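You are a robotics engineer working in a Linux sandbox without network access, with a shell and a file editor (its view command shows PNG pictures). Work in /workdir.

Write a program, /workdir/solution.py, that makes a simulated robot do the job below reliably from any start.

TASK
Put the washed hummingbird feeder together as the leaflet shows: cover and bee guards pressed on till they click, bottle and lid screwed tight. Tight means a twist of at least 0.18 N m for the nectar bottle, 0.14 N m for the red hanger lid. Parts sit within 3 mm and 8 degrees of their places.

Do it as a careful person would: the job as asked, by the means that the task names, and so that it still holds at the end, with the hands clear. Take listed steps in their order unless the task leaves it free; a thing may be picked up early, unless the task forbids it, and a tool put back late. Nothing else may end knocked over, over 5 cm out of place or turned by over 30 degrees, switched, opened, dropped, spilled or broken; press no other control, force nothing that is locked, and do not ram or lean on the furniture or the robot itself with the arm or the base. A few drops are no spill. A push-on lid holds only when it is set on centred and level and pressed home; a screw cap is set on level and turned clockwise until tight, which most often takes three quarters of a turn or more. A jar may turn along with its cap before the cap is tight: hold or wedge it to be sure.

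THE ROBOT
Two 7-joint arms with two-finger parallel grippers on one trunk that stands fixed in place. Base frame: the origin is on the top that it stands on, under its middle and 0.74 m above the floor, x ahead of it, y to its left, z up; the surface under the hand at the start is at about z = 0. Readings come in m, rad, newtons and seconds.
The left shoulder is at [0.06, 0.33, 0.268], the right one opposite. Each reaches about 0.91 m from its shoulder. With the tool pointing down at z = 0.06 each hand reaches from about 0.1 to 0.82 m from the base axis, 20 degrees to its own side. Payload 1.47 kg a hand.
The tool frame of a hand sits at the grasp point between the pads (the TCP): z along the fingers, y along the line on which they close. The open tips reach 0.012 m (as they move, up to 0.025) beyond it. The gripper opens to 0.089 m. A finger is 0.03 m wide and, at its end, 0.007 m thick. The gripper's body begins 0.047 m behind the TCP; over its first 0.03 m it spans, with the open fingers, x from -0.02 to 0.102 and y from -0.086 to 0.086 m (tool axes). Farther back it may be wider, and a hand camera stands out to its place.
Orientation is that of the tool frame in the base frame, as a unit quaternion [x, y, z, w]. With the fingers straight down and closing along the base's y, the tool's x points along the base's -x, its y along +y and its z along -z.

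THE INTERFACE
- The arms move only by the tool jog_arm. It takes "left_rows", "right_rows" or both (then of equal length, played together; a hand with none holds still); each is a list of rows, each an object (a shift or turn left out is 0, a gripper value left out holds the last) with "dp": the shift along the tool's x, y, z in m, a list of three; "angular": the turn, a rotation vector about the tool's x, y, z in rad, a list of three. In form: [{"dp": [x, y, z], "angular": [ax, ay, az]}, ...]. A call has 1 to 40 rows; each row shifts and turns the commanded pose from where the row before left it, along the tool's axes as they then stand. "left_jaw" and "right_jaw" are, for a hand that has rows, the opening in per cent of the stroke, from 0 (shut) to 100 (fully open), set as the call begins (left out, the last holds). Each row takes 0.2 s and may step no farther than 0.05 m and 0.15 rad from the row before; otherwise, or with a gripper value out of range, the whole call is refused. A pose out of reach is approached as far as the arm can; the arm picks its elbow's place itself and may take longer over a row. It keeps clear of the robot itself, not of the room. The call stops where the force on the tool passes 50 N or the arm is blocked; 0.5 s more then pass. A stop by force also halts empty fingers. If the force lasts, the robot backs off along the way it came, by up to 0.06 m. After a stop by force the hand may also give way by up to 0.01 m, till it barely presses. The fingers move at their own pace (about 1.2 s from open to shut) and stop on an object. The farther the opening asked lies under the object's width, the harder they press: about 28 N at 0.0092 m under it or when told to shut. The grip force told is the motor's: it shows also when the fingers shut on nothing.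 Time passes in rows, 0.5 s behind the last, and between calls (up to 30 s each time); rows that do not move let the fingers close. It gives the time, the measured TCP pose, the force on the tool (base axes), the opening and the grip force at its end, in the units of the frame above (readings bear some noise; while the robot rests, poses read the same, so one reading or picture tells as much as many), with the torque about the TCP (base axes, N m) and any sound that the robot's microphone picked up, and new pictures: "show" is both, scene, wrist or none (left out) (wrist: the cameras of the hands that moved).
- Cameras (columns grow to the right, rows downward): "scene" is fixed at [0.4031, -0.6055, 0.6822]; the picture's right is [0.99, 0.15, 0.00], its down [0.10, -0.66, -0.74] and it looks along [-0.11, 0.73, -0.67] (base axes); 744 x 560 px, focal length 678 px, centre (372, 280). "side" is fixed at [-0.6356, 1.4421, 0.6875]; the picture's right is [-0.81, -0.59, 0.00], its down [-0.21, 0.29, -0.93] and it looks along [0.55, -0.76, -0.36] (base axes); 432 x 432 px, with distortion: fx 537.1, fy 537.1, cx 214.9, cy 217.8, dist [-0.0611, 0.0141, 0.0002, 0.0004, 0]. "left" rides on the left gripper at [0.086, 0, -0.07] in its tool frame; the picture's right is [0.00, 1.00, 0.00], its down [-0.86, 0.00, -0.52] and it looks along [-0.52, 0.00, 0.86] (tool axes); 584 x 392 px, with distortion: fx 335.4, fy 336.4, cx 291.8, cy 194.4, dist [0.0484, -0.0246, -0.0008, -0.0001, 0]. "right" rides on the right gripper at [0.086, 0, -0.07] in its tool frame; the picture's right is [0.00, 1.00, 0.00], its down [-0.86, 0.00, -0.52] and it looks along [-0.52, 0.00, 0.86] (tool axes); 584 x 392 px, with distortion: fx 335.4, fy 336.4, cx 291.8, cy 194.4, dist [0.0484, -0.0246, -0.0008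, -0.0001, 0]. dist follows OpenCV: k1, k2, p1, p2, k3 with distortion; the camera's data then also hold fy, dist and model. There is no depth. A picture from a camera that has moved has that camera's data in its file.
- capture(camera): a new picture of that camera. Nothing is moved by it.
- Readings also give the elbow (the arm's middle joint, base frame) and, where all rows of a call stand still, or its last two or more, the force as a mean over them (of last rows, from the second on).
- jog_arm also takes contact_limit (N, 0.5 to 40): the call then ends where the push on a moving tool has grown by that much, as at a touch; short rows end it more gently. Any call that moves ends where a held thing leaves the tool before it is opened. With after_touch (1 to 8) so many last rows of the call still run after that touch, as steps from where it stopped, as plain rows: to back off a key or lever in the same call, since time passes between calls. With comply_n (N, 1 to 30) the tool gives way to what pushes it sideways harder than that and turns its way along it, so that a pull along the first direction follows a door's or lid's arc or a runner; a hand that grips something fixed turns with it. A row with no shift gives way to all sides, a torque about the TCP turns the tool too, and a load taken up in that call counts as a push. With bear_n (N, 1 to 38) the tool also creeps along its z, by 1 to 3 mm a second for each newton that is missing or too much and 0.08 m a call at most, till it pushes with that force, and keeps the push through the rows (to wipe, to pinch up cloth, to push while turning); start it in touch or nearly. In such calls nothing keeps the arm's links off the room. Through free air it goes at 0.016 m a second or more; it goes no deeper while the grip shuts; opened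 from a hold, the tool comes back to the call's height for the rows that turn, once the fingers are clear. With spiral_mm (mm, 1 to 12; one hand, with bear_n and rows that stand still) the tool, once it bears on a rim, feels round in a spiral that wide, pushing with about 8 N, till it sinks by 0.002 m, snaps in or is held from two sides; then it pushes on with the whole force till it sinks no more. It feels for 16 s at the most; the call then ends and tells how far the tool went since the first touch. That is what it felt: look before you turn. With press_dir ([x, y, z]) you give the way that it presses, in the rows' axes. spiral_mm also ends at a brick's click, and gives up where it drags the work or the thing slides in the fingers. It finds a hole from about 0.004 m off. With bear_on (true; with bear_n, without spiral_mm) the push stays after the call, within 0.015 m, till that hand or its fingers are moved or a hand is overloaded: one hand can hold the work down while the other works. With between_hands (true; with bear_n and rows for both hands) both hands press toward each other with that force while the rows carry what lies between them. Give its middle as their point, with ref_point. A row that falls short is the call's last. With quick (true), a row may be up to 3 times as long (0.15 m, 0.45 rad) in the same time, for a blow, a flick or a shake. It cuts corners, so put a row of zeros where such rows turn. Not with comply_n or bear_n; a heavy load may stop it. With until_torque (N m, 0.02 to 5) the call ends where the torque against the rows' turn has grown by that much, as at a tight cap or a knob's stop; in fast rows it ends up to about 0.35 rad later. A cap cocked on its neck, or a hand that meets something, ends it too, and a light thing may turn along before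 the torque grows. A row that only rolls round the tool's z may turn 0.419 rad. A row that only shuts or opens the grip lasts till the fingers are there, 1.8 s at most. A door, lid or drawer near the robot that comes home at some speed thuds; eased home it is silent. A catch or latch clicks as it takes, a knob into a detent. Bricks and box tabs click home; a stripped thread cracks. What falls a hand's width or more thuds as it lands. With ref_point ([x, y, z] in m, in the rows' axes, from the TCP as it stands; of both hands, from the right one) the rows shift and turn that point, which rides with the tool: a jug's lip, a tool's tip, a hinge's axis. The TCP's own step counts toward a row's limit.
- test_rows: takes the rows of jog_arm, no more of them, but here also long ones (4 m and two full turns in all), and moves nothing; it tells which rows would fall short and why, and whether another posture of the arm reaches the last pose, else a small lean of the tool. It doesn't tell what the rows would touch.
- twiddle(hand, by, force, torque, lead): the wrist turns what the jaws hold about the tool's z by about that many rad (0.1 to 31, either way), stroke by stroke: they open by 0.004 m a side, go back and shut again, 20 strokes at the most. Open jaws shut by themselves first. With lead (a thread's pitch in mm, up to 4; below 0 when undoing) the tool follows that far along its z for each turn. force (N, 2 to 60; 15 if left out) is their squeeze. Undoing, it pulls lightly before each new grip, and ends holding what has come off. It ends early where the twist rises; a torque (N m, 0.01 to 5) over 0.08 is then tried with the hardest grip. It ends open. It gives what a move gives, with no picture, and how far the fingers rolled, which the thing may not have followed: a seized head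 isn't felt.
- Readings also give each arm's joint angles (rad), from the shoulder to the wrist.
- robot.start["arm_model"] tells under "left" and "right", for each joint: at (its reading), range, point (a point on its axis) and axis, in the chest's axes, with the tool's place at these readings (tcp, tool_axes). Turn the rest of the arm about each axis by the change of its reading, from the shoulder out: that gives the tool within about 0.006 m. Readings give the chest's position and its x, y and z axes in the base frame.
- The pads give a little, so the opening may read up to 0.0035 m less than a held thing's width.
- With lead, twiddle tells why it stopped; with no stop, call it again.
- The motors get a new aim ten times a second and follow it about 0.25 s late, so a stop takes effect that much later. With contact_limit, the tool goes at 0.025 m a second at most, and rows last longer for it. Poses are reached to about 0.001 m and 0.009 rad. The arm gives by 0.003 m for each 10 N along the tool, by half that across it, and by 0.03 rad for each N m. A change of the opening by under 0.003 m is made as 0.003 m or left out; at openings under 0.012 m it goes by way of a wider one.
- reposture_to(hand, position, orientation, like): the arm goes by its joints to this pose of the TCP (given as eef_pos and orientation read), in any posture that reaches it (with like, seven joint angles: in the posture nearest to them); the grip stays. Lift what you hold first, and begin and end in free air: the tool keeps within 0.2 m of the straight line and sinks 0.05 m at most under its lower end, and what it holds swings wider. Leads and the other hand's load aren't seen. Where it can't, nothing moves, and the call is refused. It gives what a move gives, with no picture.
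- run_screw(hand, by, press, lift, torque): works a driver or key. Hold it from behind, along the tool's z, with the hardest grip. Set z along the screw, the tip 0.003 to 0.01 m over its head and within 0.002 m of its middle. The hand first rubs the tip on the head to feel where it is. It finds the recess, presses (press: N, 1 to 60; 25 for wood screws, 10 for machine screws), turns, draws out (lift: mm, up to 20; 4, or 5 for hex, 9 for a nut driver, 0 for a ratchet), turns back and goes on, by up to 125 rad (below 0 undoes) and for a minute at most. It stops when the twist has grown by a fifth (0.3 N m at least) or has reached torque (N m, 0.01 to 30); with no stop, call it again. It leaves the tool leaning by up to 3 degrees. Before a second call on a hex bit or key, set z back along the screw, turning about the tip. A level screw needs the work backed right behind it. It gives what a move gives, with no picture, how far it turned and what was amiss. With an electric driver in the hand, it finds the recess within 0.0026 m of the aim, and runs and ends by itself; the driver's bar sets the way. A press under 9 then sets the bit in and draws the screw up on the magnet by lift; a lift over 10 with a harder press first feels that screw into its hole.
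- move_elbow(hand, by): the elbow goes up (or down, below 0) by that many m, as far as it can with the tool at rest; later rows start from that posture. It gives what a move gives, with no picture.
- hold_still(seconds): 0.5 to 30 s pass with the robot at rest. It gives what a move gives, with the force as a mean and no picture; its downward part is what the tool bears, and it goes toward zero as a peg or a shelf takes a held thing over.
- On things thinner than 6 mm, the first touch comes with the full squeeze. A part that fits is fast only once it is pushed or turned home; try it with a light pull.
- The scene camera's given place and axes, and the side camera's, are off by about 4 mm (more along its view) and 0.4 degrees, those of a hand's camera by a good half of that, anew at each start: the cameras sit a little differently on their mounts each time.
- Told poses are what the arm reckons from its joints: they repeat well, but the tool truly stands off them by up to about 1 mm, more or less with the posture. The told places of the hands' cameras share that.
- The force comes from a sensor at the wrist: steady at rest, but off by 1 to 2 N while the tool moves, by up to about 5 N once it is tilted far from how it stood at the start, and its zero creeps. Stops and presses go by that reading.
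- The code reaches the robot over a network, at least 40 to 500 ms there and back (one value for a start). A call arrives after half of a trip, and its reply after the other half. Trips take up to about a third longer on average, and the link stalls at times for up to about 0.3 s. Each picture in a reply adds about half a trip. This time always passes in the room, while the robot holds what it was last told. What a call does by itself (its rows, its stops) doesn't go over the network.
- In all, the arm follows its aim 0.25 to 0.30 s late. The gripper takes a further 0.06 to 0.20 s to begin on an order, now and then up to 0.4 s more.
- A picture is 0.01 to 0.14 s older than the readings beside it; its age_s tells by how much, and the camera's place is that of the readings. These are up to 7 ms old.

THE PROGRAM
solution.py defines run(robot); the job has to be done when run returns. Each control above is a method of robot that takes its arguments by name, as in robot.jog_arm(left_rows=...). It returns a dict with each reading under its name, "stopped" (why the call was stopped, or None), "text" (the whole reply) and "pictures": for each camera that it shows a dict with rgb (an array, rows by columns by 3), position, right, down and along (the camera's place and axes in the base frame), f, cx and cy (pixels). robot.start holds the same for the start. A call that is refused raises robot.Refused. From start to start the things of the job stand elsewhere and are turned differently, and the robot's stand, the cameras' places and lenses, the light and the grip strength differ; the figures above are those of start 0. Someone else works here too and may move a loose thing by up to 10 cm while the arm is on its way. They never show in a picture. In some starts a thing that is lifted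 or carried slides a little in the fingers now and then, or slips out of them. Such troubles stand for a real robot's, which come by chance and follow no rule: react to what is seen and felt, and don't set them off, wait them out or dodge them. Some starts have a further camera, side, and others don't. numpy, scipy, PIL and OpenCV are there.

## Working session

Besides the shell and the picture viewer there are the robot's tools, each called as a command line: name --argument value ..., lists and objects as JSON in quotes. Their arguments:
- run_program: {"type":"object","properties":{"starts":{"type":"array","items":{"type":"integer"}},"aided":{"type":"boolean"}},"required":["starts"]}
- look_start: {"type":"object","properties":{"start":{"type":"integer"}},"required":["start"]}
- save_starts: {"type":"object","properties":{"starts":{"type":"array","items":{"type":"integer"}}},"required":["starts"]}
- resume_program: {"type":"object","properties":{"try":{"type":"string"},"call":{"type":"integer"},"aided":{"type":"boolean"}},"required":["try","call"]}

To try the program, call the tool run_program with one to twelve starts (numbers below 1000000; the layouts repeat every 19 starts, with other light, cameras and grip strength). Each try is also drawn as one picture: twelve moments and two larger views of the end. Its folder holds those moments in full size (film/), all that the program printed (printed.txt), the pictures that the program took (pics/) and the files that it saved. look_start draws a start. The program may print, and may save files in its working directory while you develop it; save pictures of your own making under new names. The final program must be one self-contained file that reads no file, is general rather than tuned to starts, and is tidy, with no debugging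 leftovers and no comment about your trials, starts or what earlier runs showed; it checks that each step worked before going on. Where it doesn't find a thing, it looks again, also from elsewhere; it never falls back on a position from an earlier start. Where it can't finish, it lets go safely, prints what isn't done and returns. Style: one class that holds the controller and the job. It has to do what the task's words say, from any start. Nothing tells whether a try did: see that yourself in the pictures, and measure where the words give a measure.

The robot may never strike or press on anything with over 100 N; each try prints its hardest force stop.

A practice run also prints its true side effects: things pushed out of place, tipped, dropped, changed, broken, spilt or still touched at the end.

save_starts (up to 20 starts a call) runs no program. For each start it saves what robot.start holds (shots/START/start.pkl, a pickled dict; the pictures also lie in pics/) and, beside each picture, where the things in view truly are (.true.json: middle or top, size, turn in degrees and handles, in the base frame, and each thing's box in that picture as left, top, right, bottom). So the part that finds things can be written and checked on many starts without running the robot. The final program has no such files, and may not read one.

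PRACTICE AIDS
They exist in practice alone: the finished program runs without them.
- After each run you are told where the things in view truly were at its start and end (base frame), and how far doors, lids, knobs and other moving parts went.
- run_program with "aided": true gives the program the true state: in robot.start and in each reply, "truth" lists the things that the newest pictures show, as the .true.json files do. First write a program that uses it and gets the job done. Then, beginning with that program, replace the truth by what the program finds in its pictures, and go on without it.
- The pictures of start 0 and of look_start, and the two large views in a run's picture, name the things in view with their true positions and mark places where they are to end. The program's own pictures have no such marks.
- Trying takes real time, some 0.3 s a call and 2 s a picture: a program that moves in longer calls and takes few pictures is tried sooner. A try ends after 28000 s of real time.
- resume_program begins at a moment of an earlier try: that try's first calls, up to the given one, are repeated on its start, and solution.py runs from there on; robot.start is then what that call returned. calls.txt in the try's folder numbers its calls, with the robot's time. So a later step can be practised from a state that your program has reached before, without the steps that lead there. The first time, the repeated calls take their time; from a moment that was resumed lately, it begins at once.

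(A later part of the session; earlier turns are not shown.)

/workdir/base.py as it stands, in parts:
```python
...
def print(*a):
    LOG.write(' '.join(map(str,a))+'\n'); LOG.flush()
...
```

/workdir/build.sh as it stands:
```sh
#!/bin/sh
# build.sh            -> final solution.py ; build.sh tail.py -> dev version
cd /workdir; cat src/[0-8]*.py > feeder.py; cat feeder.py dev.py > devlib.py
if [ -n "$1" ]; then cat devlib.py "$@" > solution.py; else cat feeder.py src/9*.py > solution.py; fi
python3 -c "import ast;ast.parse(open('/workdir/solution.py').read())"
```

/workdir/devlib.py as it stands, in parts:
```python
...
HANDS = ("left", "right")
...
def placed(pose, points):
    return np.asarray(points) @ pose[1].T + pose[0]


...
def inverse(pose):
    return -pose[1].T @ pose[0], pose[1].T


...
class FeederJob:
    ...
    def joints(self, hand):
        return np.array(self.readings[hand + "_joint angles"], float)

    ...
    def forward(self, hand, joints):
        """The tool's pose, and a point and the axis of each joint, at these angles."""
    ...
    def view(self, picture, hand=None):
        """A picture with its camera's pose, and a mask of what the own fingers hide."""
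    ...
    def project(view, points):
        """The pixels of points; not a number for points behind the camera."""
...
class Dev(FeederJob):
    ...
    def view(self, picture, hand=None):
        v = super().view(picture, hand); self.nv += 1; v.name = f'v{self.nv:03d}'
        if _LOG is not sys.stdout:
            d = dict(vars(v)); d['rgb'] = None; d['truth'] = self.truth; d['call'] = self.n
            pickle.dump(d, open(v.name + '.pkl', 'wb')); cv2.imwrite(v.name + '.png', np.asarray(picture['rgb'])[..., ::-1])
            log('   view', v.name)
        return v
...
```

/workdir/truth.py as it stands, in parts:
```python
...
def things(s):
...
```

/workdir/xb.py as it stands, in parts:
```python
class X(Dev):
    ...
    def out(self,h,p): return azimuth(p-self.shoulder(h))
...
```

```bash
cd /workdir && cat x2.py x4.py x5.py x7.py lg.sh; cat lay.py truth.py
```

```text
def run(robot):
    j=X(robot); j.truth=robot.start['truth']; h='left'
    j.go('right',(np.array([.25,-.45,.35]),heading(-.5))); j.go('left',(np.array([.3,.35,.3]),heading(0))); j.cal()
    basin=j.true_pose(j.true('basin')[0]); basin,v=j.see(h,'basin',basin,heading(j.out(h,basin[0])),dist=.12)
    perch=j.true_pose(j.true('perch')[0]); yaw=j.out(h,perch[0])+np.pi/2
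    rel=j.upright(h,'perch',perch,yaw,.007,.005,.02,off=.0577); j.tell('perch')
    R=heading(1.); tgt=(basin[0]+.03*UP-R@rel[0],R); j.go(h,tgt); v=j.look(h,raised(tgt,.02))
    pe=j.f(v,'perch',chained(v.tool,rel),spread=[.005]*3+[.1,.1,0]); basin=j.f(v,'basin',basin); j.f(v,'rim',basin); j.tell('perch')
    R=turn(np.cross(pe[1][:,2],UP))@v.tool[1]; rel=chained(inverse(v.tool),pe); tgt=(basin[0]+.03*UP-R@rel[0],R); j.fine(h,tgt); j.look(h)
    j.down(h,.012,step=.002,contact_limit=3); j.look(h); j.tell('perch','basin')
    j.look(h,gap=.014); j.look(h,raised(j.tool(h),.08)); j.tell('perch','basin')
    # cover
    basin,v=j.see(h,'basin',basin,heading(j.out(h,basin[0])),dist=.12); j.f(v,'rim',basin); j.f(v,'perch',raised(basin,.0035),spread=[.005]*3+[.1,.1,0])
    cover=j.true_pose(j.true('cover')[0]); cover=j.cov(h,cover,heading(j.out(h,cover[0])))
    yaw=j.out(h,cover[0]); yaw+=wrapped(azimuth(cover[1][:,0])+np.pi/4-yaw,np.pi/2); R=heading(yaw)
    rel=j.upright(h,'cover',cover,yaw,.015,.04,.052)
    tgt=(basin[0]+.03*UP-R@rel[0],R); j.go(h,tgt,.16)
    j.fine(h,tgt); j.down(h,.02,step=.002,contact_limit=4); j.jog(h,still=8,bear_n=30); j.tell('cover','basin')
    cover=chained(j.tool(h),rel)
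    j.look(h,gap=.052); j.look(h,raised(j.tool(h),.08)); cover=j.cov(h,(np.r_[cover[0][:2],.022],turn(azimuth(cover[1][:,0])*UP)),R,.09); j.tell('cover','basin','perch')
    log('=== FLOWERS')
    fl=[j.true_pose(t) for t in j.true('flower',cover[0])]; gu=[j.true_pose(t) for t in j.true('guard',cover[0])]
    for k in range(2):
        post=placed(cover,PORTS[k]); yaw=j.out(h,post); yaw+=wrapped(azimuth(post-cover[0])-yaw,np.pi); R=heading(yaw)
        rel=j.upright(h,'flower',fl[k+1],j.out(h,fl[k+1][0]),.006,.032,.046,.026)
        tgt=(post-R@rel[0],R); j.go(h,tgt); v=j.look(h,raised(tgt,.03)); m=j.port_marks(v,cover); log('   ports',m and(pp(m.pose),len(m.marks),mm(m.error)))
        j.fine(h,tgt); j.look(h); j.down(h,.025,step=.002,contact_limit=3); log('   part at',pp(chained(j.tool(h),rel))); j.look(h); j.look(h,gap=.04); j.look(h,raised(j.tool(h),.05)); j.tell('flower')
    log('=== GUARDS')
    for k in range(2):
        post=placed(cover,PORTS[k]); yaw=j.out(h,post); yaw+=wrapped(azimuth(post-cover[0])-yaw,np.pi); R=heading(yaw)
        rel=j.upright(h,'guard',gu[k],j.out(h,gu[k][0]),.003,.015,.03)
        tgt=(post-R@rel[0],R); j.go(h,tgt); v=j.look(h,raised(tgt,.03)); m=j.port_marks(v,cover); log('   ports',m and(pp(m.pose),len(m.marks),mm(m.error)))
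        j.fine(h,tgt); j.look(h); j.down(h,.025,step=.002,contact_limit=2); log('   part at',pp(chained(j.tool(h),rel))); j.sounds=''
        for n in(4,7,10,14,18,24):
            j.jog(h,still=6,bear_n=n)
            if j.sounds: break
        log('   part at',pp(chained(j.tool(h),rel))); j.look(h); j.look(h,gap=.024); j.look(h,raised(j.tool(h),.05)); j.tell('guard')
    log('=== SEAL')
    seal=j.true_pose(j.true('seal')[0]); rel=j.upright(h,'seal',seal,j.out(h,seal[0]),.003,.031,.045,.028)
    yaw=j.out(h,cover[0]); yaw+=wrapped(azimuth(cover[1][:,0])+np.pi/4-yaw,np.pi/2); R=heading(yaw)
    tgt=(cover[0]+.0285*UP-R@rel[0],R); j.go(h,tgt); v=j.look(h,raised(tgt,.03)); m=j.port_marks(v,cover); log('   ports',m and(pp(m.pose),len(m.marks),mm(m.error)))
    j.fine(h,tgt); j.look(h); j.down(h,.015,step=.002,contact_limit=2); log('   part at',pp(chained(j.tool(h),rel))); j.look(h); j.look(h,gap=.04); j.look(h,raised(j.tool(h),.05)); j.tell('seal','cover')
def run(robot):
    j=X(robot); j.recal(); h='left'
    cover=(np.array([.3626,.2510,.022]),turn(-163.8*DEGREE*UP))
    seal=j.true_pose(j.true('seal')[0]); R=j.tool(h)[1]; v=j.look(h,(seal[0]+.07*UP,R),gap=.045); seal=j.f(v,'seal',seal)
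    g=(seal[0]+(.0015+tip_depth(.021))*UP,R); j.jog(h,g,step=.007,still=2); j.jog(h,gap=0); v=j.look(h); rel=chained(inverse(v.tool),seal); rel[0][1]=0
    j.look(h,raised(g,.06),step=.01); j.tell('seal')
    yaw=j.out(h,cover[0]); yaw+=wrapped(azimuth(cover[1][:,0])+np.pi/4-yaw,np.pi/2); R=heading(yaw)
    tgt=(cover[0]+.0285*UP-R@rel[0],R); j.go(h,tgt); v=j.look(h,raised(tgt,.03)); cover=j.f(v,'cover',cover); tgt=(cover[0]+.0285*UP-R@rel[0],R)
    j.fine(h,tgt); j.look(h); j.down(h,.015,step=.002,contact_limit=2); log('   part at',pp(chained(j.tool(h),rel))); j.look(h); j.tell('seal'); j.look(h,gap=.036); v=j.look(h,raised(j.tool(h),.05)); j.tell('seal','cover'); cover=j.f(v,'cover',cover)
    j.go('left',(np.array([.3,.45,.3]),heading(0.4)))
    log('=== BOTTLE'); h='right'
    c=np.array(j.true('bottle')[0]['centre'])
    R=heading(j.out(h,c)); j.go(h,(c+.13*UP,R)); v=j.look(h)
    b=max((j.fit(v,'bottle',(c+.056*level(a),turn(np.cross(UP,-level(a))*np.pi/2)),.008) for a in np.arange(0,360,15)*DEGREE),key=lambda m:m.quality).pose; b=j.f(v,'bottle',b); a=-b[1][:,2]; log('neck toward',dg(azimuth(a)))
    R=heading(azimuth(a),45*DEGREE); g=(placed(b,[0,0,.08])-.008*R[:,2],R); pre=(g[0]-.05*R[:,2]+.02*UP,R)
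    for sw in (0,.4,-.4,.8,-.8):
        q=j.solve(h,g,sw); log(sw,q)
        if q is not None: break
    j.swing(h,j.solve(h,raised(pre,.06),near=q)); v=j.look(h,pre); b=j.f(v,'bottle',b); R=heading(azimuth(-b[1][:,2]),45*DEGREE)
    g=(placed(b,[0,0,.08])-.008*R[:,2],R); j.look(h,g,step=.01); j.jog(h,gap=0); v=j.look(h); b=j.f(v,'bottle',b); rel=chained(inverse(v.tool),b); log('rel',pp(rel))
    v=j.look(h,raised(g,.12),step=.02); j.f(v,'bottle',chained(v.tool,rel),spread=[.003]*3+[.05]*3); j.tell('bottle')
    R=heading(-150*DEGREE,-45*DEGREE); R=turn(np.cross((R@rel[1])[:,2],UP))@R; t=(cover[0]+.0285*UP-R@rel[0],R)
    j.swing(h,j.solve(h,raised(t,.08))); v=j.look(h); j.tell('bottle'); v=j.look(h,raised(t,.02)); j.f(v,'cover',cover); j.f(v,'bottle',chained(v.tool,rel),spread=[.003]*3+[.05]*3); j.tell('bottle')
    j.fine(h,t); j.look(h); log('   part at',pp(chained(j.tool(h),rel)));j.tell('bottle','cover')
    j.down(h,.02,step=.002,contact_limit=3); j.look(h); log('   part at',pp(chained(j.tool(h),rel)));j.tell('bottle','cover','seal')
def run(robot):
    j=X(robot); j.recal(); h='right'
    p,R=j.tool(h); j.down(h,.004,step=.001,contact_limit=6); j.tell('bottle','cover')
    j.look(h,gap=.08); j.tell('bottle'); j.look(h,(p-.06*R[:,2]+.01*UP,R)); j.tell('bottle'); j.jog(h,raised(j.tool(h),.06))
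    j.swing(h,j.solve(h,(np.array([.3,-.3,.3]),heading(0))))
    h='left'; c=np.array([.3632,.2505,0]); yaw=j.out(h,c)+1.6; R=heading(yaw)
    j.swing(h,j.solve(h,(c+.25*UP,R))); v=j.look(h,gap=.085); b=j.f(v,'bottle',(c+.046*UP,np.eye(3)),spread=[.01,.01,0,.02,.02,0]); j.f(v,'cover',(c+.022*UP,np.eye(3)))
    v=j.look(h,(c+.19*UP,R)); b=j.f(v,'bottle',(c+.046*UP,np.eye(3)),spread=[.01,.01,0,.02,.02,0]); j.f(v,'cover',(c+.022*UP,np.eye(3)))
    j.jog(h,(c+.14*UP,R),step=.01,still=2); j.jog(h,gap=0); j.look(h); j.tell('bottle','cover')
    for k in range(8):
        r=j.call('jog_arm',left_rows=[dict(angular=[0,0,.1])]*5,bear_n=8,until_torque=.25); j.tell('bottle','cover')
        if r['stopped']: break
    j.look(h)
def run(robot):
    j=X(robot); j.recal(); h='left'
    def yaws():
        j.call('capture',camera='scene'); y=[j.true(k)[0]['yaw'] for k in('lid','bottle','cover','basin','perch')]; log('   yaws',y,'rel',wrapped(y[0]-y[1],360),wrapped(y[1]-y[2],360),j.true('basin')[0]['centre'],'tilt',j.true('lid')[0]['tilt'],j.true('lid')[0]['foot_top_z'])
    j.jog(h,gap=.064); j.down(h,.02,step=.002,contact_limit=3); j.jog(h,gap=0)
    j.jog(h,still=8,bear_n=30,bear_on=True); yaws()
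    for t in(.3,.35):
        r=j.call('jog_arm',left_rows=[dict(angular=[0,0,.02])]*25,bear_n=30,until_torque=t); yaws()
        j.jog(h,still=5)
    c=j.tool(h)[0]*[1,1,0]; j.jog(h,gap=.075); j.jog(h,raised(j.tool(h),.11)); R=heading(j.out(h,c)+1.6); j.swing(h,j.solve(h,(c+.22*UP,R)))
    v=j.look(h); b=j.f(v,'bottle',(c+.04*UP,np.eye(3)),spread=[.01,.01,0,0,0,0]); j.f(v,'cover',(c+.022*UP,np.eye(3)))
    lid=j.true_pose(j.true('lid')[0]); j.go(h,(lid[0]+.22*UP,heading(j.out(h,lid[0]))),.22); rel=j.upright(h,'lid',lid,j.out(h,lid[0]),.002,.0586,.08)
    tgt=(b[0]+.112*UP-R@rel[0],R); j.go(h,tgt,.23); j.look(h,raised(tgt,.03)); j.fine(h,tgt); j.look(h); j.down(h,.02,step=.002,contact_limit=4); log('   part at',pp(chained(j.tool(h),rel))); yaws()
    for stroke in range(5):
        r=j.call('jog_arm',left_rows=[dict(angular=[0,0,4.2/30])]*30,bear_n=8,until_torque=.07); yaws()
        if r['stopped']: break
        p,_=j.tool(h); j.jog(h,gap=.075); j.call('jog_arm',left_rows=[dict(angular=[0,0,-4.2/12])]*12); j.jog(h,(p,j.tool(h)[1]),still=1); j.jog(h,gap=0)
    j.jog(h,still=6,bear_n=15,bear_on=True); yaws()
    for t in(.2,.25):
        r=j.call('jog_arm',left_rows=[dict(angular=[0,0,.02])]*25,bear_n=15,until_torque=t); yaws()
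        j.jog(h,still=5)
    j.look(h); j.look(h,raised(j.tool(h),.02),step=.005); j.tell('basin','cover','perch','bottle','lid'); j.down(h,.025,step=.002,contact_limit=4); j.jog(h,gap=.08); j.look(h,raised(j.tool(h),.08))
#!/bin/sh
# lg.sh run [from-pattern]: compact log
cat /workdir/runs/$1*/log.txt | sed -e "s/jog_ //; s/'//g; s/: the force on the tool changed.*/ touch]/; s/left_jaw/jaw/; s/right_jaw/jaw/; s/  */ /g" | grep -v "capt {camera" | awk '/^ view/{printf " %s",$2;next}{printf "\n%s",$0}' | cut -c1-${W:-230}
import cv2,numpy as np,pickle
from truth import things
ims=[]
S=260
for s in range(19):
    im=np.full((400,300,3),255,np.uint8)
    P=lambda x,y:(int((x+0.1)*S),int(200-y*S))
    d=pickle.load(open(f'shots/{s}/start.pkl','rb'))
    for h in('left','right'):
        p=np.array(d['arm_model'][h]['point'][0])+np.array(d['chest position'])
        cv2.circle(im,P(p[0],p[1]),int(.063*S),(0,0,0),1)
        cv2.circle(im,P(p[0],p[1]),int(.7*S),(200,200,200),1)
        cv2.drawMarker(im,P(*d[h+'_eef_pos'][:2]),(0,0,0),0,8)
    col={'black seal ring':(0,0,0),'green perch ring':(0,160,0),'nectar basin':(255,100,0),'nectar bottle':(255,0,255),'red basin cover':(0,0,255),'red hanger lid':(0,0,255),'white feeder flower':(150,150,150),'yellow bee guard':(0,200,255)}
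    for t in things(s):
        c=t['centre']
        if t['name']=='leaflet':
            a=np.radians(t['yaw']);u=np.array([np.cos(a),np.sin(a)]);v=np.array([-u[1],u[0]])
            pts=[P(*(np.array(c[:2])+i*u*.21+j*v*.0965)) for i,j in((1,1),(1,-1),(-1,-1),(-1,1))]
            cv2.polylines(im,[np.array(pts)],True,(0,0,0))
        elif t['name'] in col: cv2.circle(im,P(*c[:2]),int(t['size'][0]/2*S)+1,col[t['name']],-1 if 'perch' not in t['name'] else 2)
        else: print(s,t)
    cv2.putText(im,str(s),(5,20),0,.6,(0,0,0));cv2.rectangle(im,(0,0),(299,399),(0,0,0))
    ims.append(im)
    T=things(s)
    print(s,len(T),np.round(d['chest position'],3),d['arm_model']['left']['point'][0],d['arm_model']['right']['point'][0],d['left_eef_pos'],d['right_eef_pos'],list(d['pictures']),set((t['name'][:9],t['tilt']) for t in T if t['tilt']), sorted(set(t['foot_top_z'][0] for t in T)))
ims+= [ims[0]*0]*2
cv2.imwrite('pics/lay.png',np.vstack([np.hstack(ims[i*7:i*7+7]) for i in range(3)]))
import json,glob
def things(s):
    T=[]
    for f in sorted(glob.glob(f'/workdir/shots/{s}/pics/*.true.json')):
        for t in json.load(open(f))['things']:
            if not any(u['name']==t['name'] and u['centre']==t['centre'] for u in T):
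                t['cams']=[]; T.append(t)
            for u in T:
                if u['name']==t['name'] and u['centre']==t['centre']: u['cams'].append(f.split('_')[-1][:2])
    return T
if __name__=='__main__':
  for s in range(19):
    print('start',s)
    for t in sorted(things(s),key=lambda t:t['name']):
        if 'flower' in t['name'] or 'guard' in t['name']:
            print('   ',t['name'][:1],t['centre'],t['tilt'],''.join(c[0] for c in t['cams']),end=';')
        else: print('\n   ',t['name'],t['centre'],t['size'],t['yaw'],t['tilt'],''.join(c[0] for c in t['cams']),end='')
    print()
```

View /workdir/pics/lay.png

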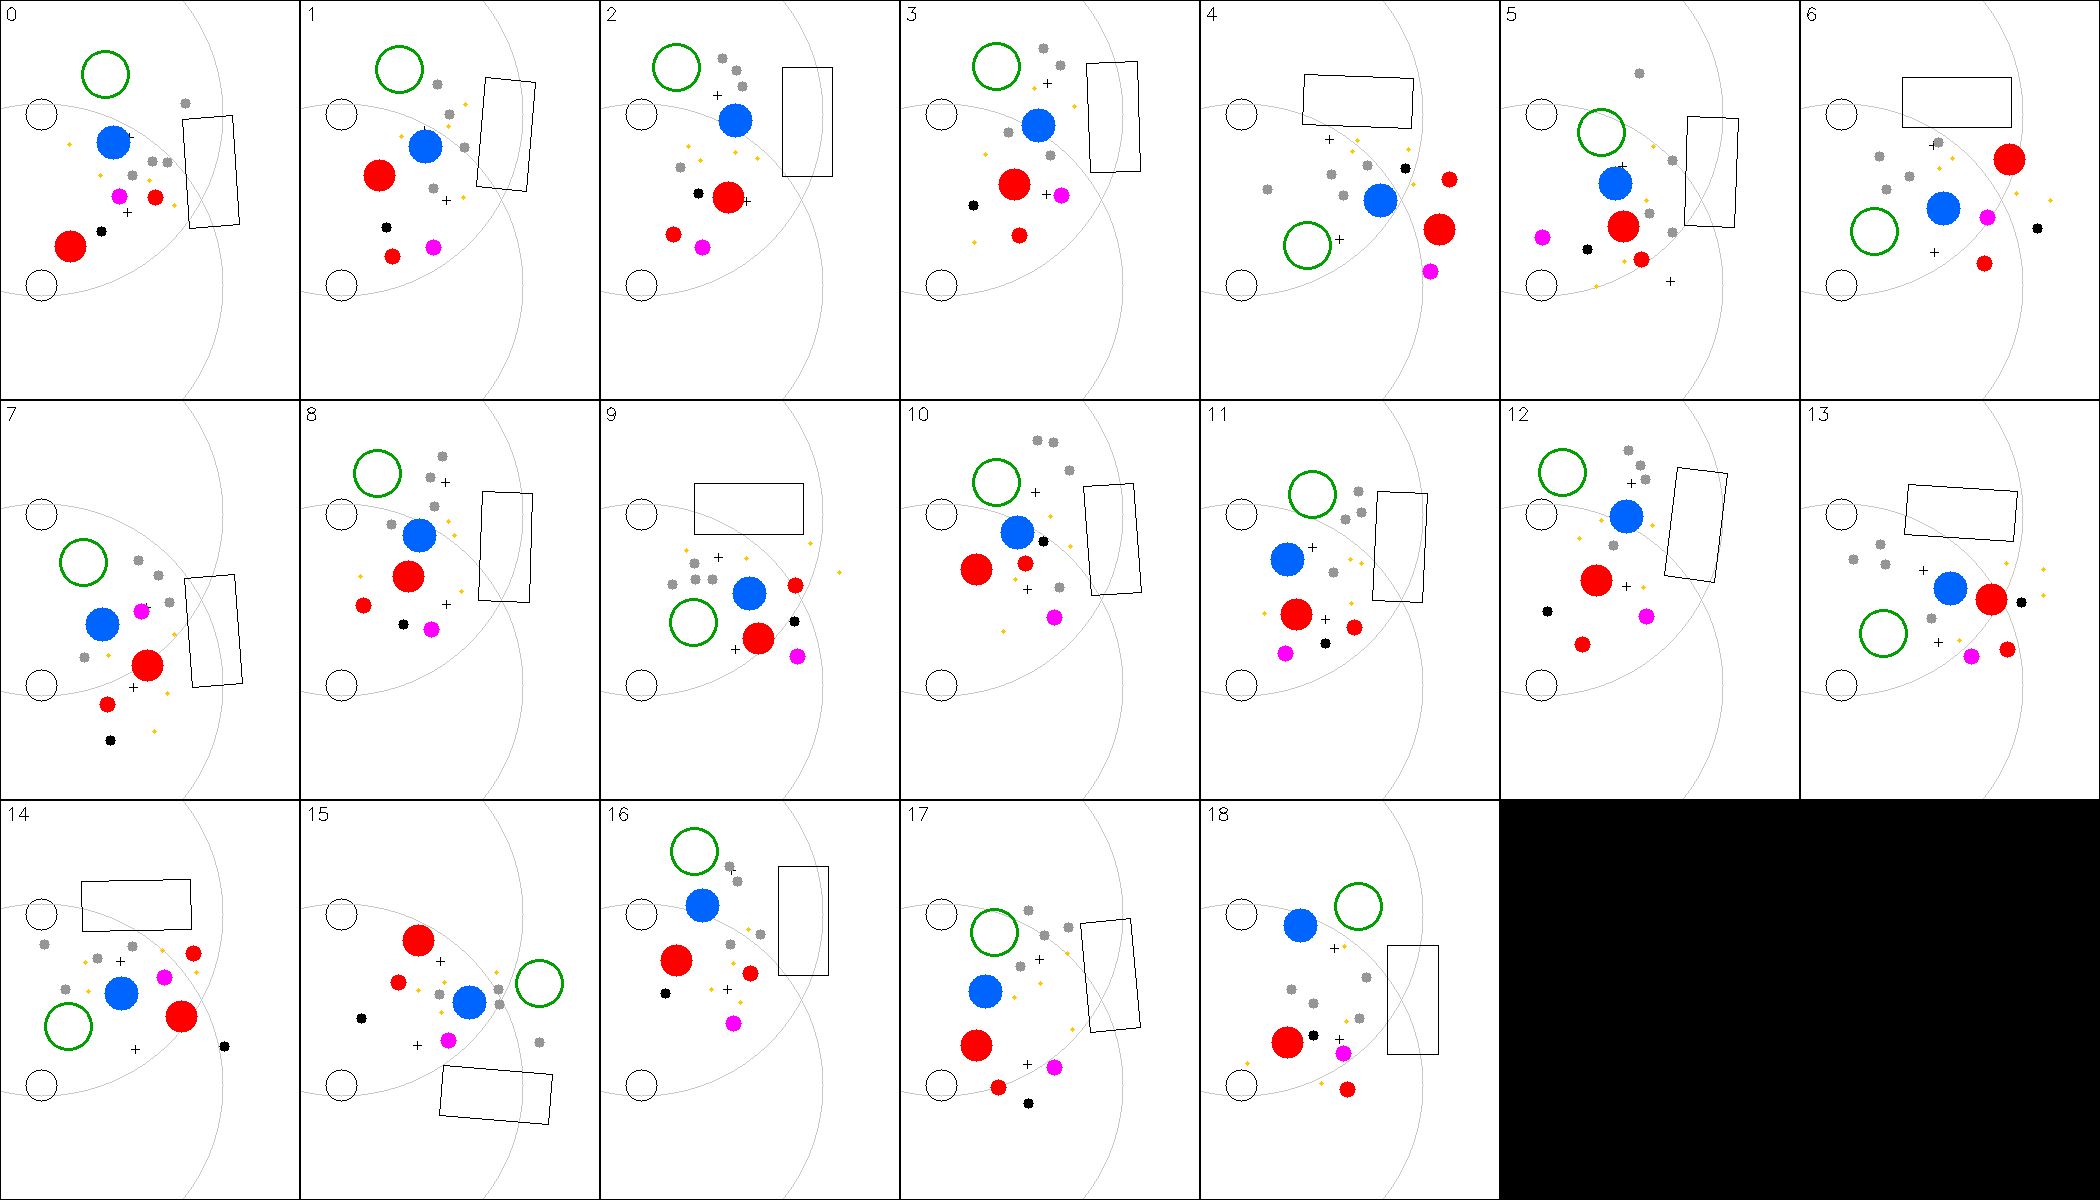

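```bash
cd /workdir && python3 mont.py pics/out.png 4 0.6 shots/0/pics/*scene.png shots/4/pics/*scene.png shots/6/pics/*scene.png shots/15/pics/*scene.png shots/5/pics/*scene.png shots/14/pics/*scene.png shots/13/pics/*scene.png shots/16/pics/*scene.png; cat mont.py; ls shots/0/pics
```

```text
import sys,cv2,numpy as np
# mont.py out cols scale files...
out,cols,sc=sys.argv[1],int(sys.argv[2]),float(sys.argv[3]); ims=[]
for f in sys.argv[4:]:
    im=cv2.imread(f)
    if im.shape[:2]==(392,584): im=im[::-1,::-1].copy()
    im=cv2.resize(im,None,fx=sc,fy=sc,interpolation=cv2.INTER_CUBIC if sc>1 else cv2.INTER_AREA)
    cv2.putText(im,f.split('/')[-1][:-4],(3,14),0,.5,(255,0,255),1); ims.append(im)
H=max(i.shape[0] for i in ims);W=max(i.shape[1] for i in ims)
ims=[np.pad(i,((0,H-i.shape[0]),(0,W-i.shape[1]),(0,0))) for i in ims]
while len(ims)%cols: ims.append(ims[0]*0)
cv2.imwrite('/workdir/pics/'+out+'.png',np.vstack([np.hstack(ims[i:i+cols]) for i in range(0,len(ims),cols)]))
000_left.json
000_left.png
000_left.true.json
000_right.json
000_right.png
000_right.true.json
000_scene.json
000_scene.png
000_scene.true.json
000_side.json
000_side.png
000_side.true.json
```

```bash
cd /workdir && python3 mont.py out 3 0.85 shots/0/pics/*scene.png shots/4/pics/*scene.png shots/6/pics/*scene.png shots/15/pics/*scene.png shots/5/pics/*scene.png shots/14/pics/*scene.png shots/13/pics/*scene.png shots/16/pics/*scene.png shots/7/pics/*scene.png; python3 - <<'E'
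import pickle,numpy as np
for s in list(range(19))+[19,23,27,42,1003]:
    d=pickle.load(open(f'/workdir/shots/{s}/start.pkl','rb'))
    p=d['pictures']['scene']
    print(s,np.round(p['position'],2),np.round(p['along'],2),p['rgb'].shape,round(p['f']),list(d['pictures']),np.round(d['left_eef_pos'],2),np.round(d['right_eef_pos'],2),np.round(d['left_joint angles'],1),np.round(d['right_joint angles'],1), d['pictures']['left']['rgb'].shape, round(d['pictures']['left']['f']))
E
```

```text
0 [ 0.4  -0.61  0.68] [-0.11  0.73 -0.67] (560, 744, 3) 678 ['scene', 'right', 'left', 'side'] [0.4  0.24 0.31] [ 0.39 -0.05  0.3 ] [ 1.3 -0.7 -0.8  2.2 -0.5  1.5 -2.4] [ 0.6 -0.2  0.1  2.   0.   1.3 -2.4] (392, 584, 3) 335
1 [ 0.06 -0.09  1.03] [ 0.23  0.24 -0.94] (560, 744, 3) 530 ['scene', 'right', 'left', 'side'] [0.38 0.27 0.33] [ 0.46 -0.    0.33] [ 1.3 -0.8 -0.7  2.2 -0.5  1.6 -2.4] [ 0.5  0.1  0.2  1.6 -0.   1.4 -2.4] (392, 584, 3) 335
2 [0.44 0.29 1.14] [-0.14 -0.04 -0.99] (560, 744, 3) 613 ['scene', 'right', 'left', 'side'] [0.35 0.4  0.32] [ 0.46 -0.01  0.32] [-0.9 -0.7  0.5  2.3  0.3  1.5  2.6] [ 0.5  0.1  0.2  1.6 -0.   1.4 -2.4] (392, 584, 3) 335
3 [-0.18 -0.25  0.79] [ 0.55  0.38 -0.74] (560, 744, 3) 620 ['scene', 'right', 'left', 'side'] [0.47 0.45 0.28] [0.46 0.02 0.28] [-0.4 -0.2  0.1  2.1  0.   1.2  2.8] [ 0.6  0.2  0.2  1.7 -0.   1.3 -2.4] (392, 584, 3) 335
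4 [ 0.67 -0.2   1.05] [-0.11  0.18 -0.98] (560, 744, 3) 543 ['scene', 'right', 'left', 'side'] [0.4  0.23 0.34] [ 0.44 -0.15  0.26] [ 0.6 -0.4 -0.3  2.1 -0.1  1.4 -2.8] [ 1.5 -0.3 -0.9  2.2 -0.3  1.2 -2.5] (392, 584, 3) 335
5 [ 0.16 -0.26  1.03] [ 0.17  0.29 -0.94] (560, 744, 3) 585 ['scene', 'right', 'left', 'side'] [0.37 0.13 0.34] [ 0.56 -0.31  0.25] [ 1.1 -0.4 -0.4  2.1 -0.2  1.4 -2.4] [ 1.9 -0.7 -1.5  1.9 -0.7  1.4 -2.6] (392, 584, 3) 335
6 [ 1.09 -0.38  0.77] [-0.58  0.39 -0.72] (560, 744, 3) 655 ['scene', 'right', 'left', 'side'] [0.41 0.21 0.28] [ 0.42 -0.2   0.31] [ 0.7 -0.4 -0.3  2.2 -0.1  1.3 -2.7] [ 1.4 -0.6 -0.8  2.1 -0.4  1.4 -2.4] (392, 584, 3) 335
7 [ 0.08 -1.04  0.38] [ 0.3   0.9  -0.31] (560, 744, 3) 743 ['scene', 'right', 'left', 'side'] [ 0.46 -0.03  0.24] [ 0.41 -0.34  0.26] [ 0.6  0.2  0.1  1.7 -0.   1.2 -2.4] [ 1.2 -0.8 -0.9  2.3 -0.6  1.4 -2.6] (392, 584, 3) 335
8 [ 0.11 -0.02  1.04] [ 0.2   0.23 -0.95] (560, 744, 3) 503 ['scene', 'right', 'left', 'side'] [0.46 0.45 0.31] [ 0.46 -0.02  0.3 ] [-0.4 -0.2  0.1  2.   0.   1.3  2.8] [ 0.4  0.1  0.2  1.7 -0.   1.3 -2.5] (392, 584, 3) 335
9 [ 0.57 -0.26  1.01] [-0.13  0.24 -0.96] (560, 744, 3) 524 ['scene', 'right', 'left', 'side'] [0.36 0.16 0.35] [ 0.42 -0.19  0.24] [ 0.8 -0.5 -0.2  2.1 -0.1  1.5 -2.5] [ 1.4 -0.5 -0.9  2.3 -0.4  1.2 -2.4] (392, 584, 3) 335
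10 [0.67 0.12 1.  ] [-0.25  0.13 -0.96] (560, 744, 3) 754 ['scene', 'right', 'left', 'side'] [0.42 0.41 0.29] [0.39 0.04 0.32] [-0.7 -0.4  0.4  2.2  0.1  1.3  2.8] [ 0.8  0.1  0.1  1.7 -0.   1.4 -2.3] (392, 584, 3) 335
11 [-0.05  0.05  0.98] [ 0.36  0.06 -0.93] (560, 744, 3) 730 ['scene', 'right', 'left', 'side'] [0.33 0.2  0.35] [ 0.38 -0.08  0.29] [ 0.9 -0.6 -0.3  2.2 -0.2  1.5 -2.5] [ 0.7 -0.2 -0.1  2.1 -0.   1.3 -2.5] (392, 584, 3) 335
12 [-0.    0.03  1.06] [ 0.32  0.14 -0.94] (560, 744, 3) 645 ['scene', 'right', 'left', 'side'] [0.41 0.45 0.32] [0.39 0.05 0.28] [-0.6 -0.4  0.2  2.2  0.1  1.4  2.7] [ 0.8  0.1  0.1  1.8 -0.   1.3 -2.3] (392, 584, 3) 335
13 [ 1.06 -0.32  0.84] [-0.58  0.25 -0.78] (560, 744, 3) 728 ['scene', 'right', 'left', 'side'] [0.37 0.11 0.3 ] [ 0.43 -0.16  0.27] [ 1.  -0.4 -0.4  2.2 -0.1  1.3 -2.4] [ 1.4 -0.4 -0.9  2.2 -0.3  1.2 -2.4] (392, 584, 3) 335
14 [ 0.43 -0.28  1.11] [ 0.08  0.24 -0.97] (560, 744, 3) 658 ['scene', 'right', 'left', 'side'] [0.36 0.15 0.33] [ 0.42 -0.19  0.31] [ 0.8 -0.4 -0.2  2.2 -0.1  1.4 -2.5] [ 1.4 -0.5 -0.8  2.1 -0.4  1.4 -2.4] (392, 584, 3) 335
15 [1.54 0.35 0.85] [-0.75 -0.28 -0.6 ] (560, 744, 3) 769 ['scene', 'right', 'left', 'side'] [0.44 0.15 0.25] [ 0.35 -0.18  0.34] [ 0.7 -0.2 -0.2  2.2 -0.   1.2 -2.7] [ 0.7 -0.5 -0.2  2.2 -0.1  1.4 -2.6] (392, 584, 3) 335
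16 [0.13 0.27 1.1 ] [ 0.1   0.01 -0.99] (560, 744, 3) 542 ['scene', 'right', 'left', 'side'] [0.4  0.5  0.27] [0.39 0.04 0.29] [-0.9 -0.3  0.4  2.2  0.1  1.2  2.6] [ 0.8  0.1  0.1  1.8 -0.   1.3 -2.3] (392, 584, 3) 335
17 [ 0.65 -0.6   0.75] [-0.38  0.56 -0.73] (560, 744, 3) 565 ['scene', 'right', 'left', 'side'] [0.44 0.16 0.24] [ 0.39 -0.25  0.28] [ 0.7 -0.2 -0.2  2.2 -0.1  1.1 -2.7] [ 1.3 -0.7 -0.8  2.3 -0.5  1.4 -2.4] (392, 584, 3) 335
18 [0.13 0.15 1.1 ] [ 0.21 -0.17 -0.96] (560, 744, 3) 704 ['scene', 'right', 'left', 'side'] [0.42 0.2  0.26] [ 0.44 -0.15  0.27] [ 0.7 -0.3 -0.3  2.3 -0.1  1.2 -2.7] [ 1.5 -0.3 -0.9  2.1 -0.3  1.2 -2.5] (392, 584, 3) 335
19 [ 0.09 -0.9   0.83] [ 0.25  0.76 -0.6 ] (560, 744, 3) 769 ['scene', 'right', 'left', 'side'] [0.39 0.25 0.32] [ 0.39 -0.04  0.29] [ 1.2 -0.7 -0.7  2.2 -0.4  1.5 -2.5] [ 0.7 -0.1  0.1  2.   0.   1.3 -2.4] (392, 584, 3) 335
23 [ 0.77 -0.16  1.03] [-0.2   0.12 -0.97] (560, 744, 3) 644 ['scene', 'right', 'left', 'side'] [0.42 0.19 0.26] [ 0.37 -0.12  0.31] [ 0.7 -0.3 -0.3  2.3 -0.1  1.2 -2.7] [ 0.9 -0.4 -0.3  2.2 -0.1  1.3 -2.5] (392, 584, 3) 335
27 [ 0.74 -0.39  0.74] [-0.45  0.56 -0.69] (560, 744, 3) 626 ['scene', 'right', 'left', 'side'] [0.45 0.42 0.29] [ 0.46 -0.    0.34] [-1.1 -0.4  0.7  2.1  0.2  1.3  2.7] [ 0.5  0.1  0.2  1.6 -0.   1.4 -2.4] (392, 584, 3) 335
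42 [ 0.4  -0.24  1.05] [ 0.14  0.19 -0.97] (560, 744, 3) 544 ['scene', 'right', 'left', 'side'] [0.35 0.18 0.34] [ 0.46 -0.18  0.27] [ 0.7 -0.5 -0.2  2.2 -0.1  1.5 -2.6] [ 1.8 -0.6 -1.2  2.1 -0.5  1.3 -2.3] (392, 584, 3) 335
1003 [0.53 0.25 1.06] [-0.05 -0.22 -0.98] (560, 744, 3) 685 ['scene', 'right', 'left', 'side'] [0.42 0.2  0.26] [ 0.37 -0.14  0.31] [ 0.7 -0.3 -0.3  2.3 -0.1  1.2 -2.7] [ 0.9 -0.4 -0.3  2.2 -0.1  1.4 -2.5] (392, 584, 3) 335
```

View /workdir/pics/out.png

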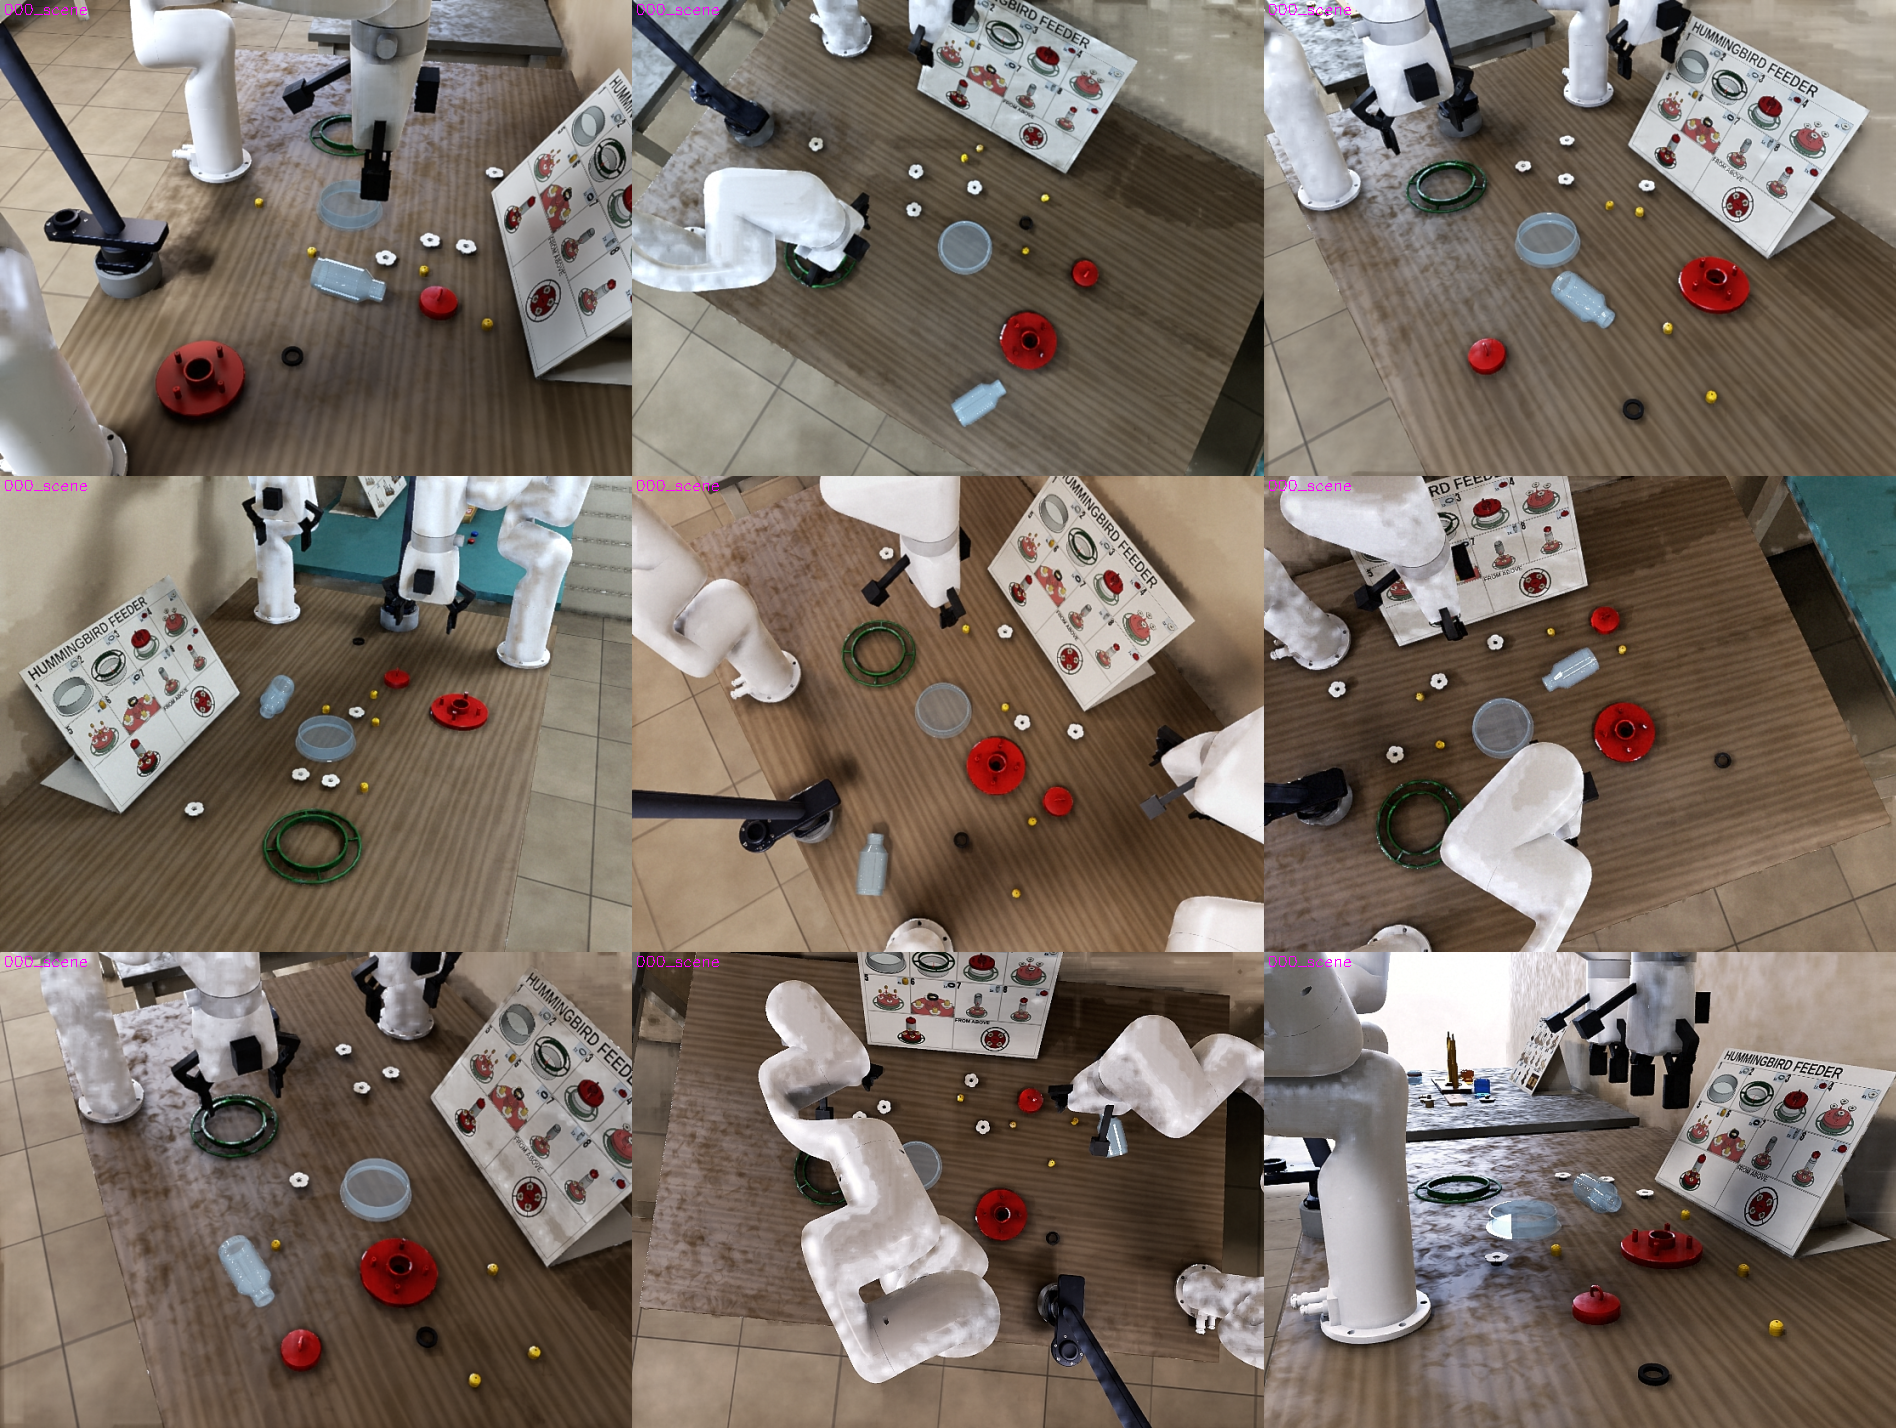

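```bash
cd /workdir && ./build.sh xb.py && cat > off.py <<'E'
import pickle,sys
exec(open('/workdir/devlib.py').read())
from truth import things
class Fake:
    class Refused(Exception): pass
    def __init__(s,n): s.start=pickle.load(open(f'/workdir/shots/{n}/start.pkl','rb'))
def job(n,cls=None):
    j=(cls or Dev)(Fake(n)); j.truth=things(n); return j
STARTS=list(range(19))+[19,23,27,42,1003]
E
python3 - <<'E'
exec(open('/workdir/off.py').read())
j=job(5)
for h in HANDS:
    q=j.joints(h); pose,pts,ax=j.forward(h,q); print(q); print(pts); print(ax); print(placed(inverse(pose),pts)); print(j.readings[h+'_elbow'])
    pose,pts,ax=j.forward(h,np.zeros(7)); print(pts,ax,pose)
# pole triangulation helper: draw a vertical axis + grid
ims=[]
for n in (0,5,4,16,15,18):
    j=job(n); v=j.view(j.readings['pictures']['scene']); im=np.clip(v.rgb*1.6,0,255).astype(np.uint8)[...,::-1].copy()
    for (x,y),c in (((0,0),(0,0,255)),((-.05,0),(0,255,0)),((-.1,0),(255,0,0))):
        for z in np.arange(0,.9,.05):
            p=j.project(v,np.array([x,y,z]))
            if np.isfinite(p).all(): cv2.circle(im,tuple(map(int,p)),2,c,-1)
    ims.append(im)
cv2.imwrite('pics/out.png',np.vstack([np.hstack(ims[:3]),np.hstack(ims[3:])]))
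E
```

```text
[ 1.065 -0.405 -0.391  2.086 -0.152  1.436 -2.417]
[[0.0599 0.33   0.2679]
 [0.0599 0.33   0.2679]
 [0.0039 0.431  0.5373]
 [0.0431 0.4017 0.5564]
 [0.313  0.1789 0.5857]
 [0.313  0.1789 0.5857]
 [0.3698 0.1287 0.4886]]
[[ 0.      0.     -1.    ]
 [ 0.8748  0.4846  0.    ]
 [ 0.191  -0.3447 -0.9191]
 [ 0.639   0.7544 -0.1502]
 [-0.7425  0.6559  0.1358]
 [ 0.6621  0.7495 -0.0002]
 [ 0.0012 -0.0007  1.    ]]
[[ 0.3094  0.2015  0.0714]
 [ 0.3094  0.2015  0.0714]
 [ 0.3656  0.3028 -0.1978]
 [ 0.3265  0.2734 -0.217 ]
 [ 0.0569  0.0504 -0.2468]
 [ 0.0569  0.0504 -0.2468]
 [-0.     -0.     -0.1498]]
[0.0432, 0.4021, 0.5561]
[[ 0.0599  0.33    0.2679]
 [ 0.0599  0.33    0.2679]
 [ 0.0599  0.33    0.561 ]
 [ 0.1125  0.33    0.5609]
 [ 0.035   0.33    0.9034]
 [ 0.035   0.33    0.9034]
 [-0.041   0.33    1.0005]] [[ 0.      0.     -1.    ]
 [-0.0001  1.      0.    ]
 [ 0.0001  0.     -1.    ]
 [-0.0001  1.     -0.    ]
 [ 0.0001 -0.0001 -1.    ]
 [-0.0001  1.     -0.    ]
 [ 0.0001 -0.     -1.    ]] (array([-0.0411,  0.33  ,  1.1503]), array([[-1.    ,  0.0001, -0.0001],
       [-0.0001, -1.    ,  0.    ],
       [-0.0001,  0.    ,  1.    ]]))
[ 1.876 -0.658 -1.522  1.855 -0.672  1.375 -2.62 ]
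[[ 0.0599 -0.33    0.2679]
 [ 0.0599 -0.33    0.2679]
 [ 0.1138 -0.5009  0.4997]
 [ 0.1632 -0.4832  0.5013]
 [ 0.489  -0.3525  0.4947]
 [ 0.489  -0.3525  0.4947]
 [ 0.5551 -0.3147  0.3977]]
[[ 0.      0.      1.    ]
 [-0.9538 -0.3005  0.    ]
 [ 0.1837 -0.5832  0.7912]
 [-0.2839  0.7391  0.6108]
 [ 0.8518  0.4869 -0.1932]
 [-0.4963  0.8682 -0.    ]
 [ 0.0012  0.0008 -1.    ]]
[[ 0.4953 -0.0166 -0.0206]
 [ 0.4953 -0.0166 -0.0206]
 [ 0.4407 -0.1872 -0.2525]
 [ 0.3914 -0.1693 -0.254 ]
 [ 0.0658 -0.0379 -0.2468]
 [ 0.0658 -0.0379 -0.2468]
 [-0.     -0.0001 -0.1498]]
[0.1628, -0.4829, 0.501]
[[ 0.0599 -0.33    0.2679]
 [ 0.0599 -0.33    0.2679]
 [ 0.0599 -0.33    0.5609]
 [ 0.1124 -0.33    0.5609]
 [ 0.0349 -0.33    0.9034]
 [ 0.0349 -0.33    0.9034]
 [-0.041  -0.33    1.0004]] [[ 0.      0.      1.    ]
 [ 0.      1.      0.    ]
 [ 0.      0.      1.    ]
 [ 0.0001  1.     -0.    ]
 [-0.      0.0001  1.    ]
 [ 0.      1.     -0.0001]
 [-0.0001  0.0002  1.    ]] (array([-0.0411, -0.33  ,  1.1502]), array([[-1.    ,  0.    , -0.0001],
       [-0.    , -1.    ,  0.0002],
       [-0.0001,  0.0002,  1.    ]]))
```

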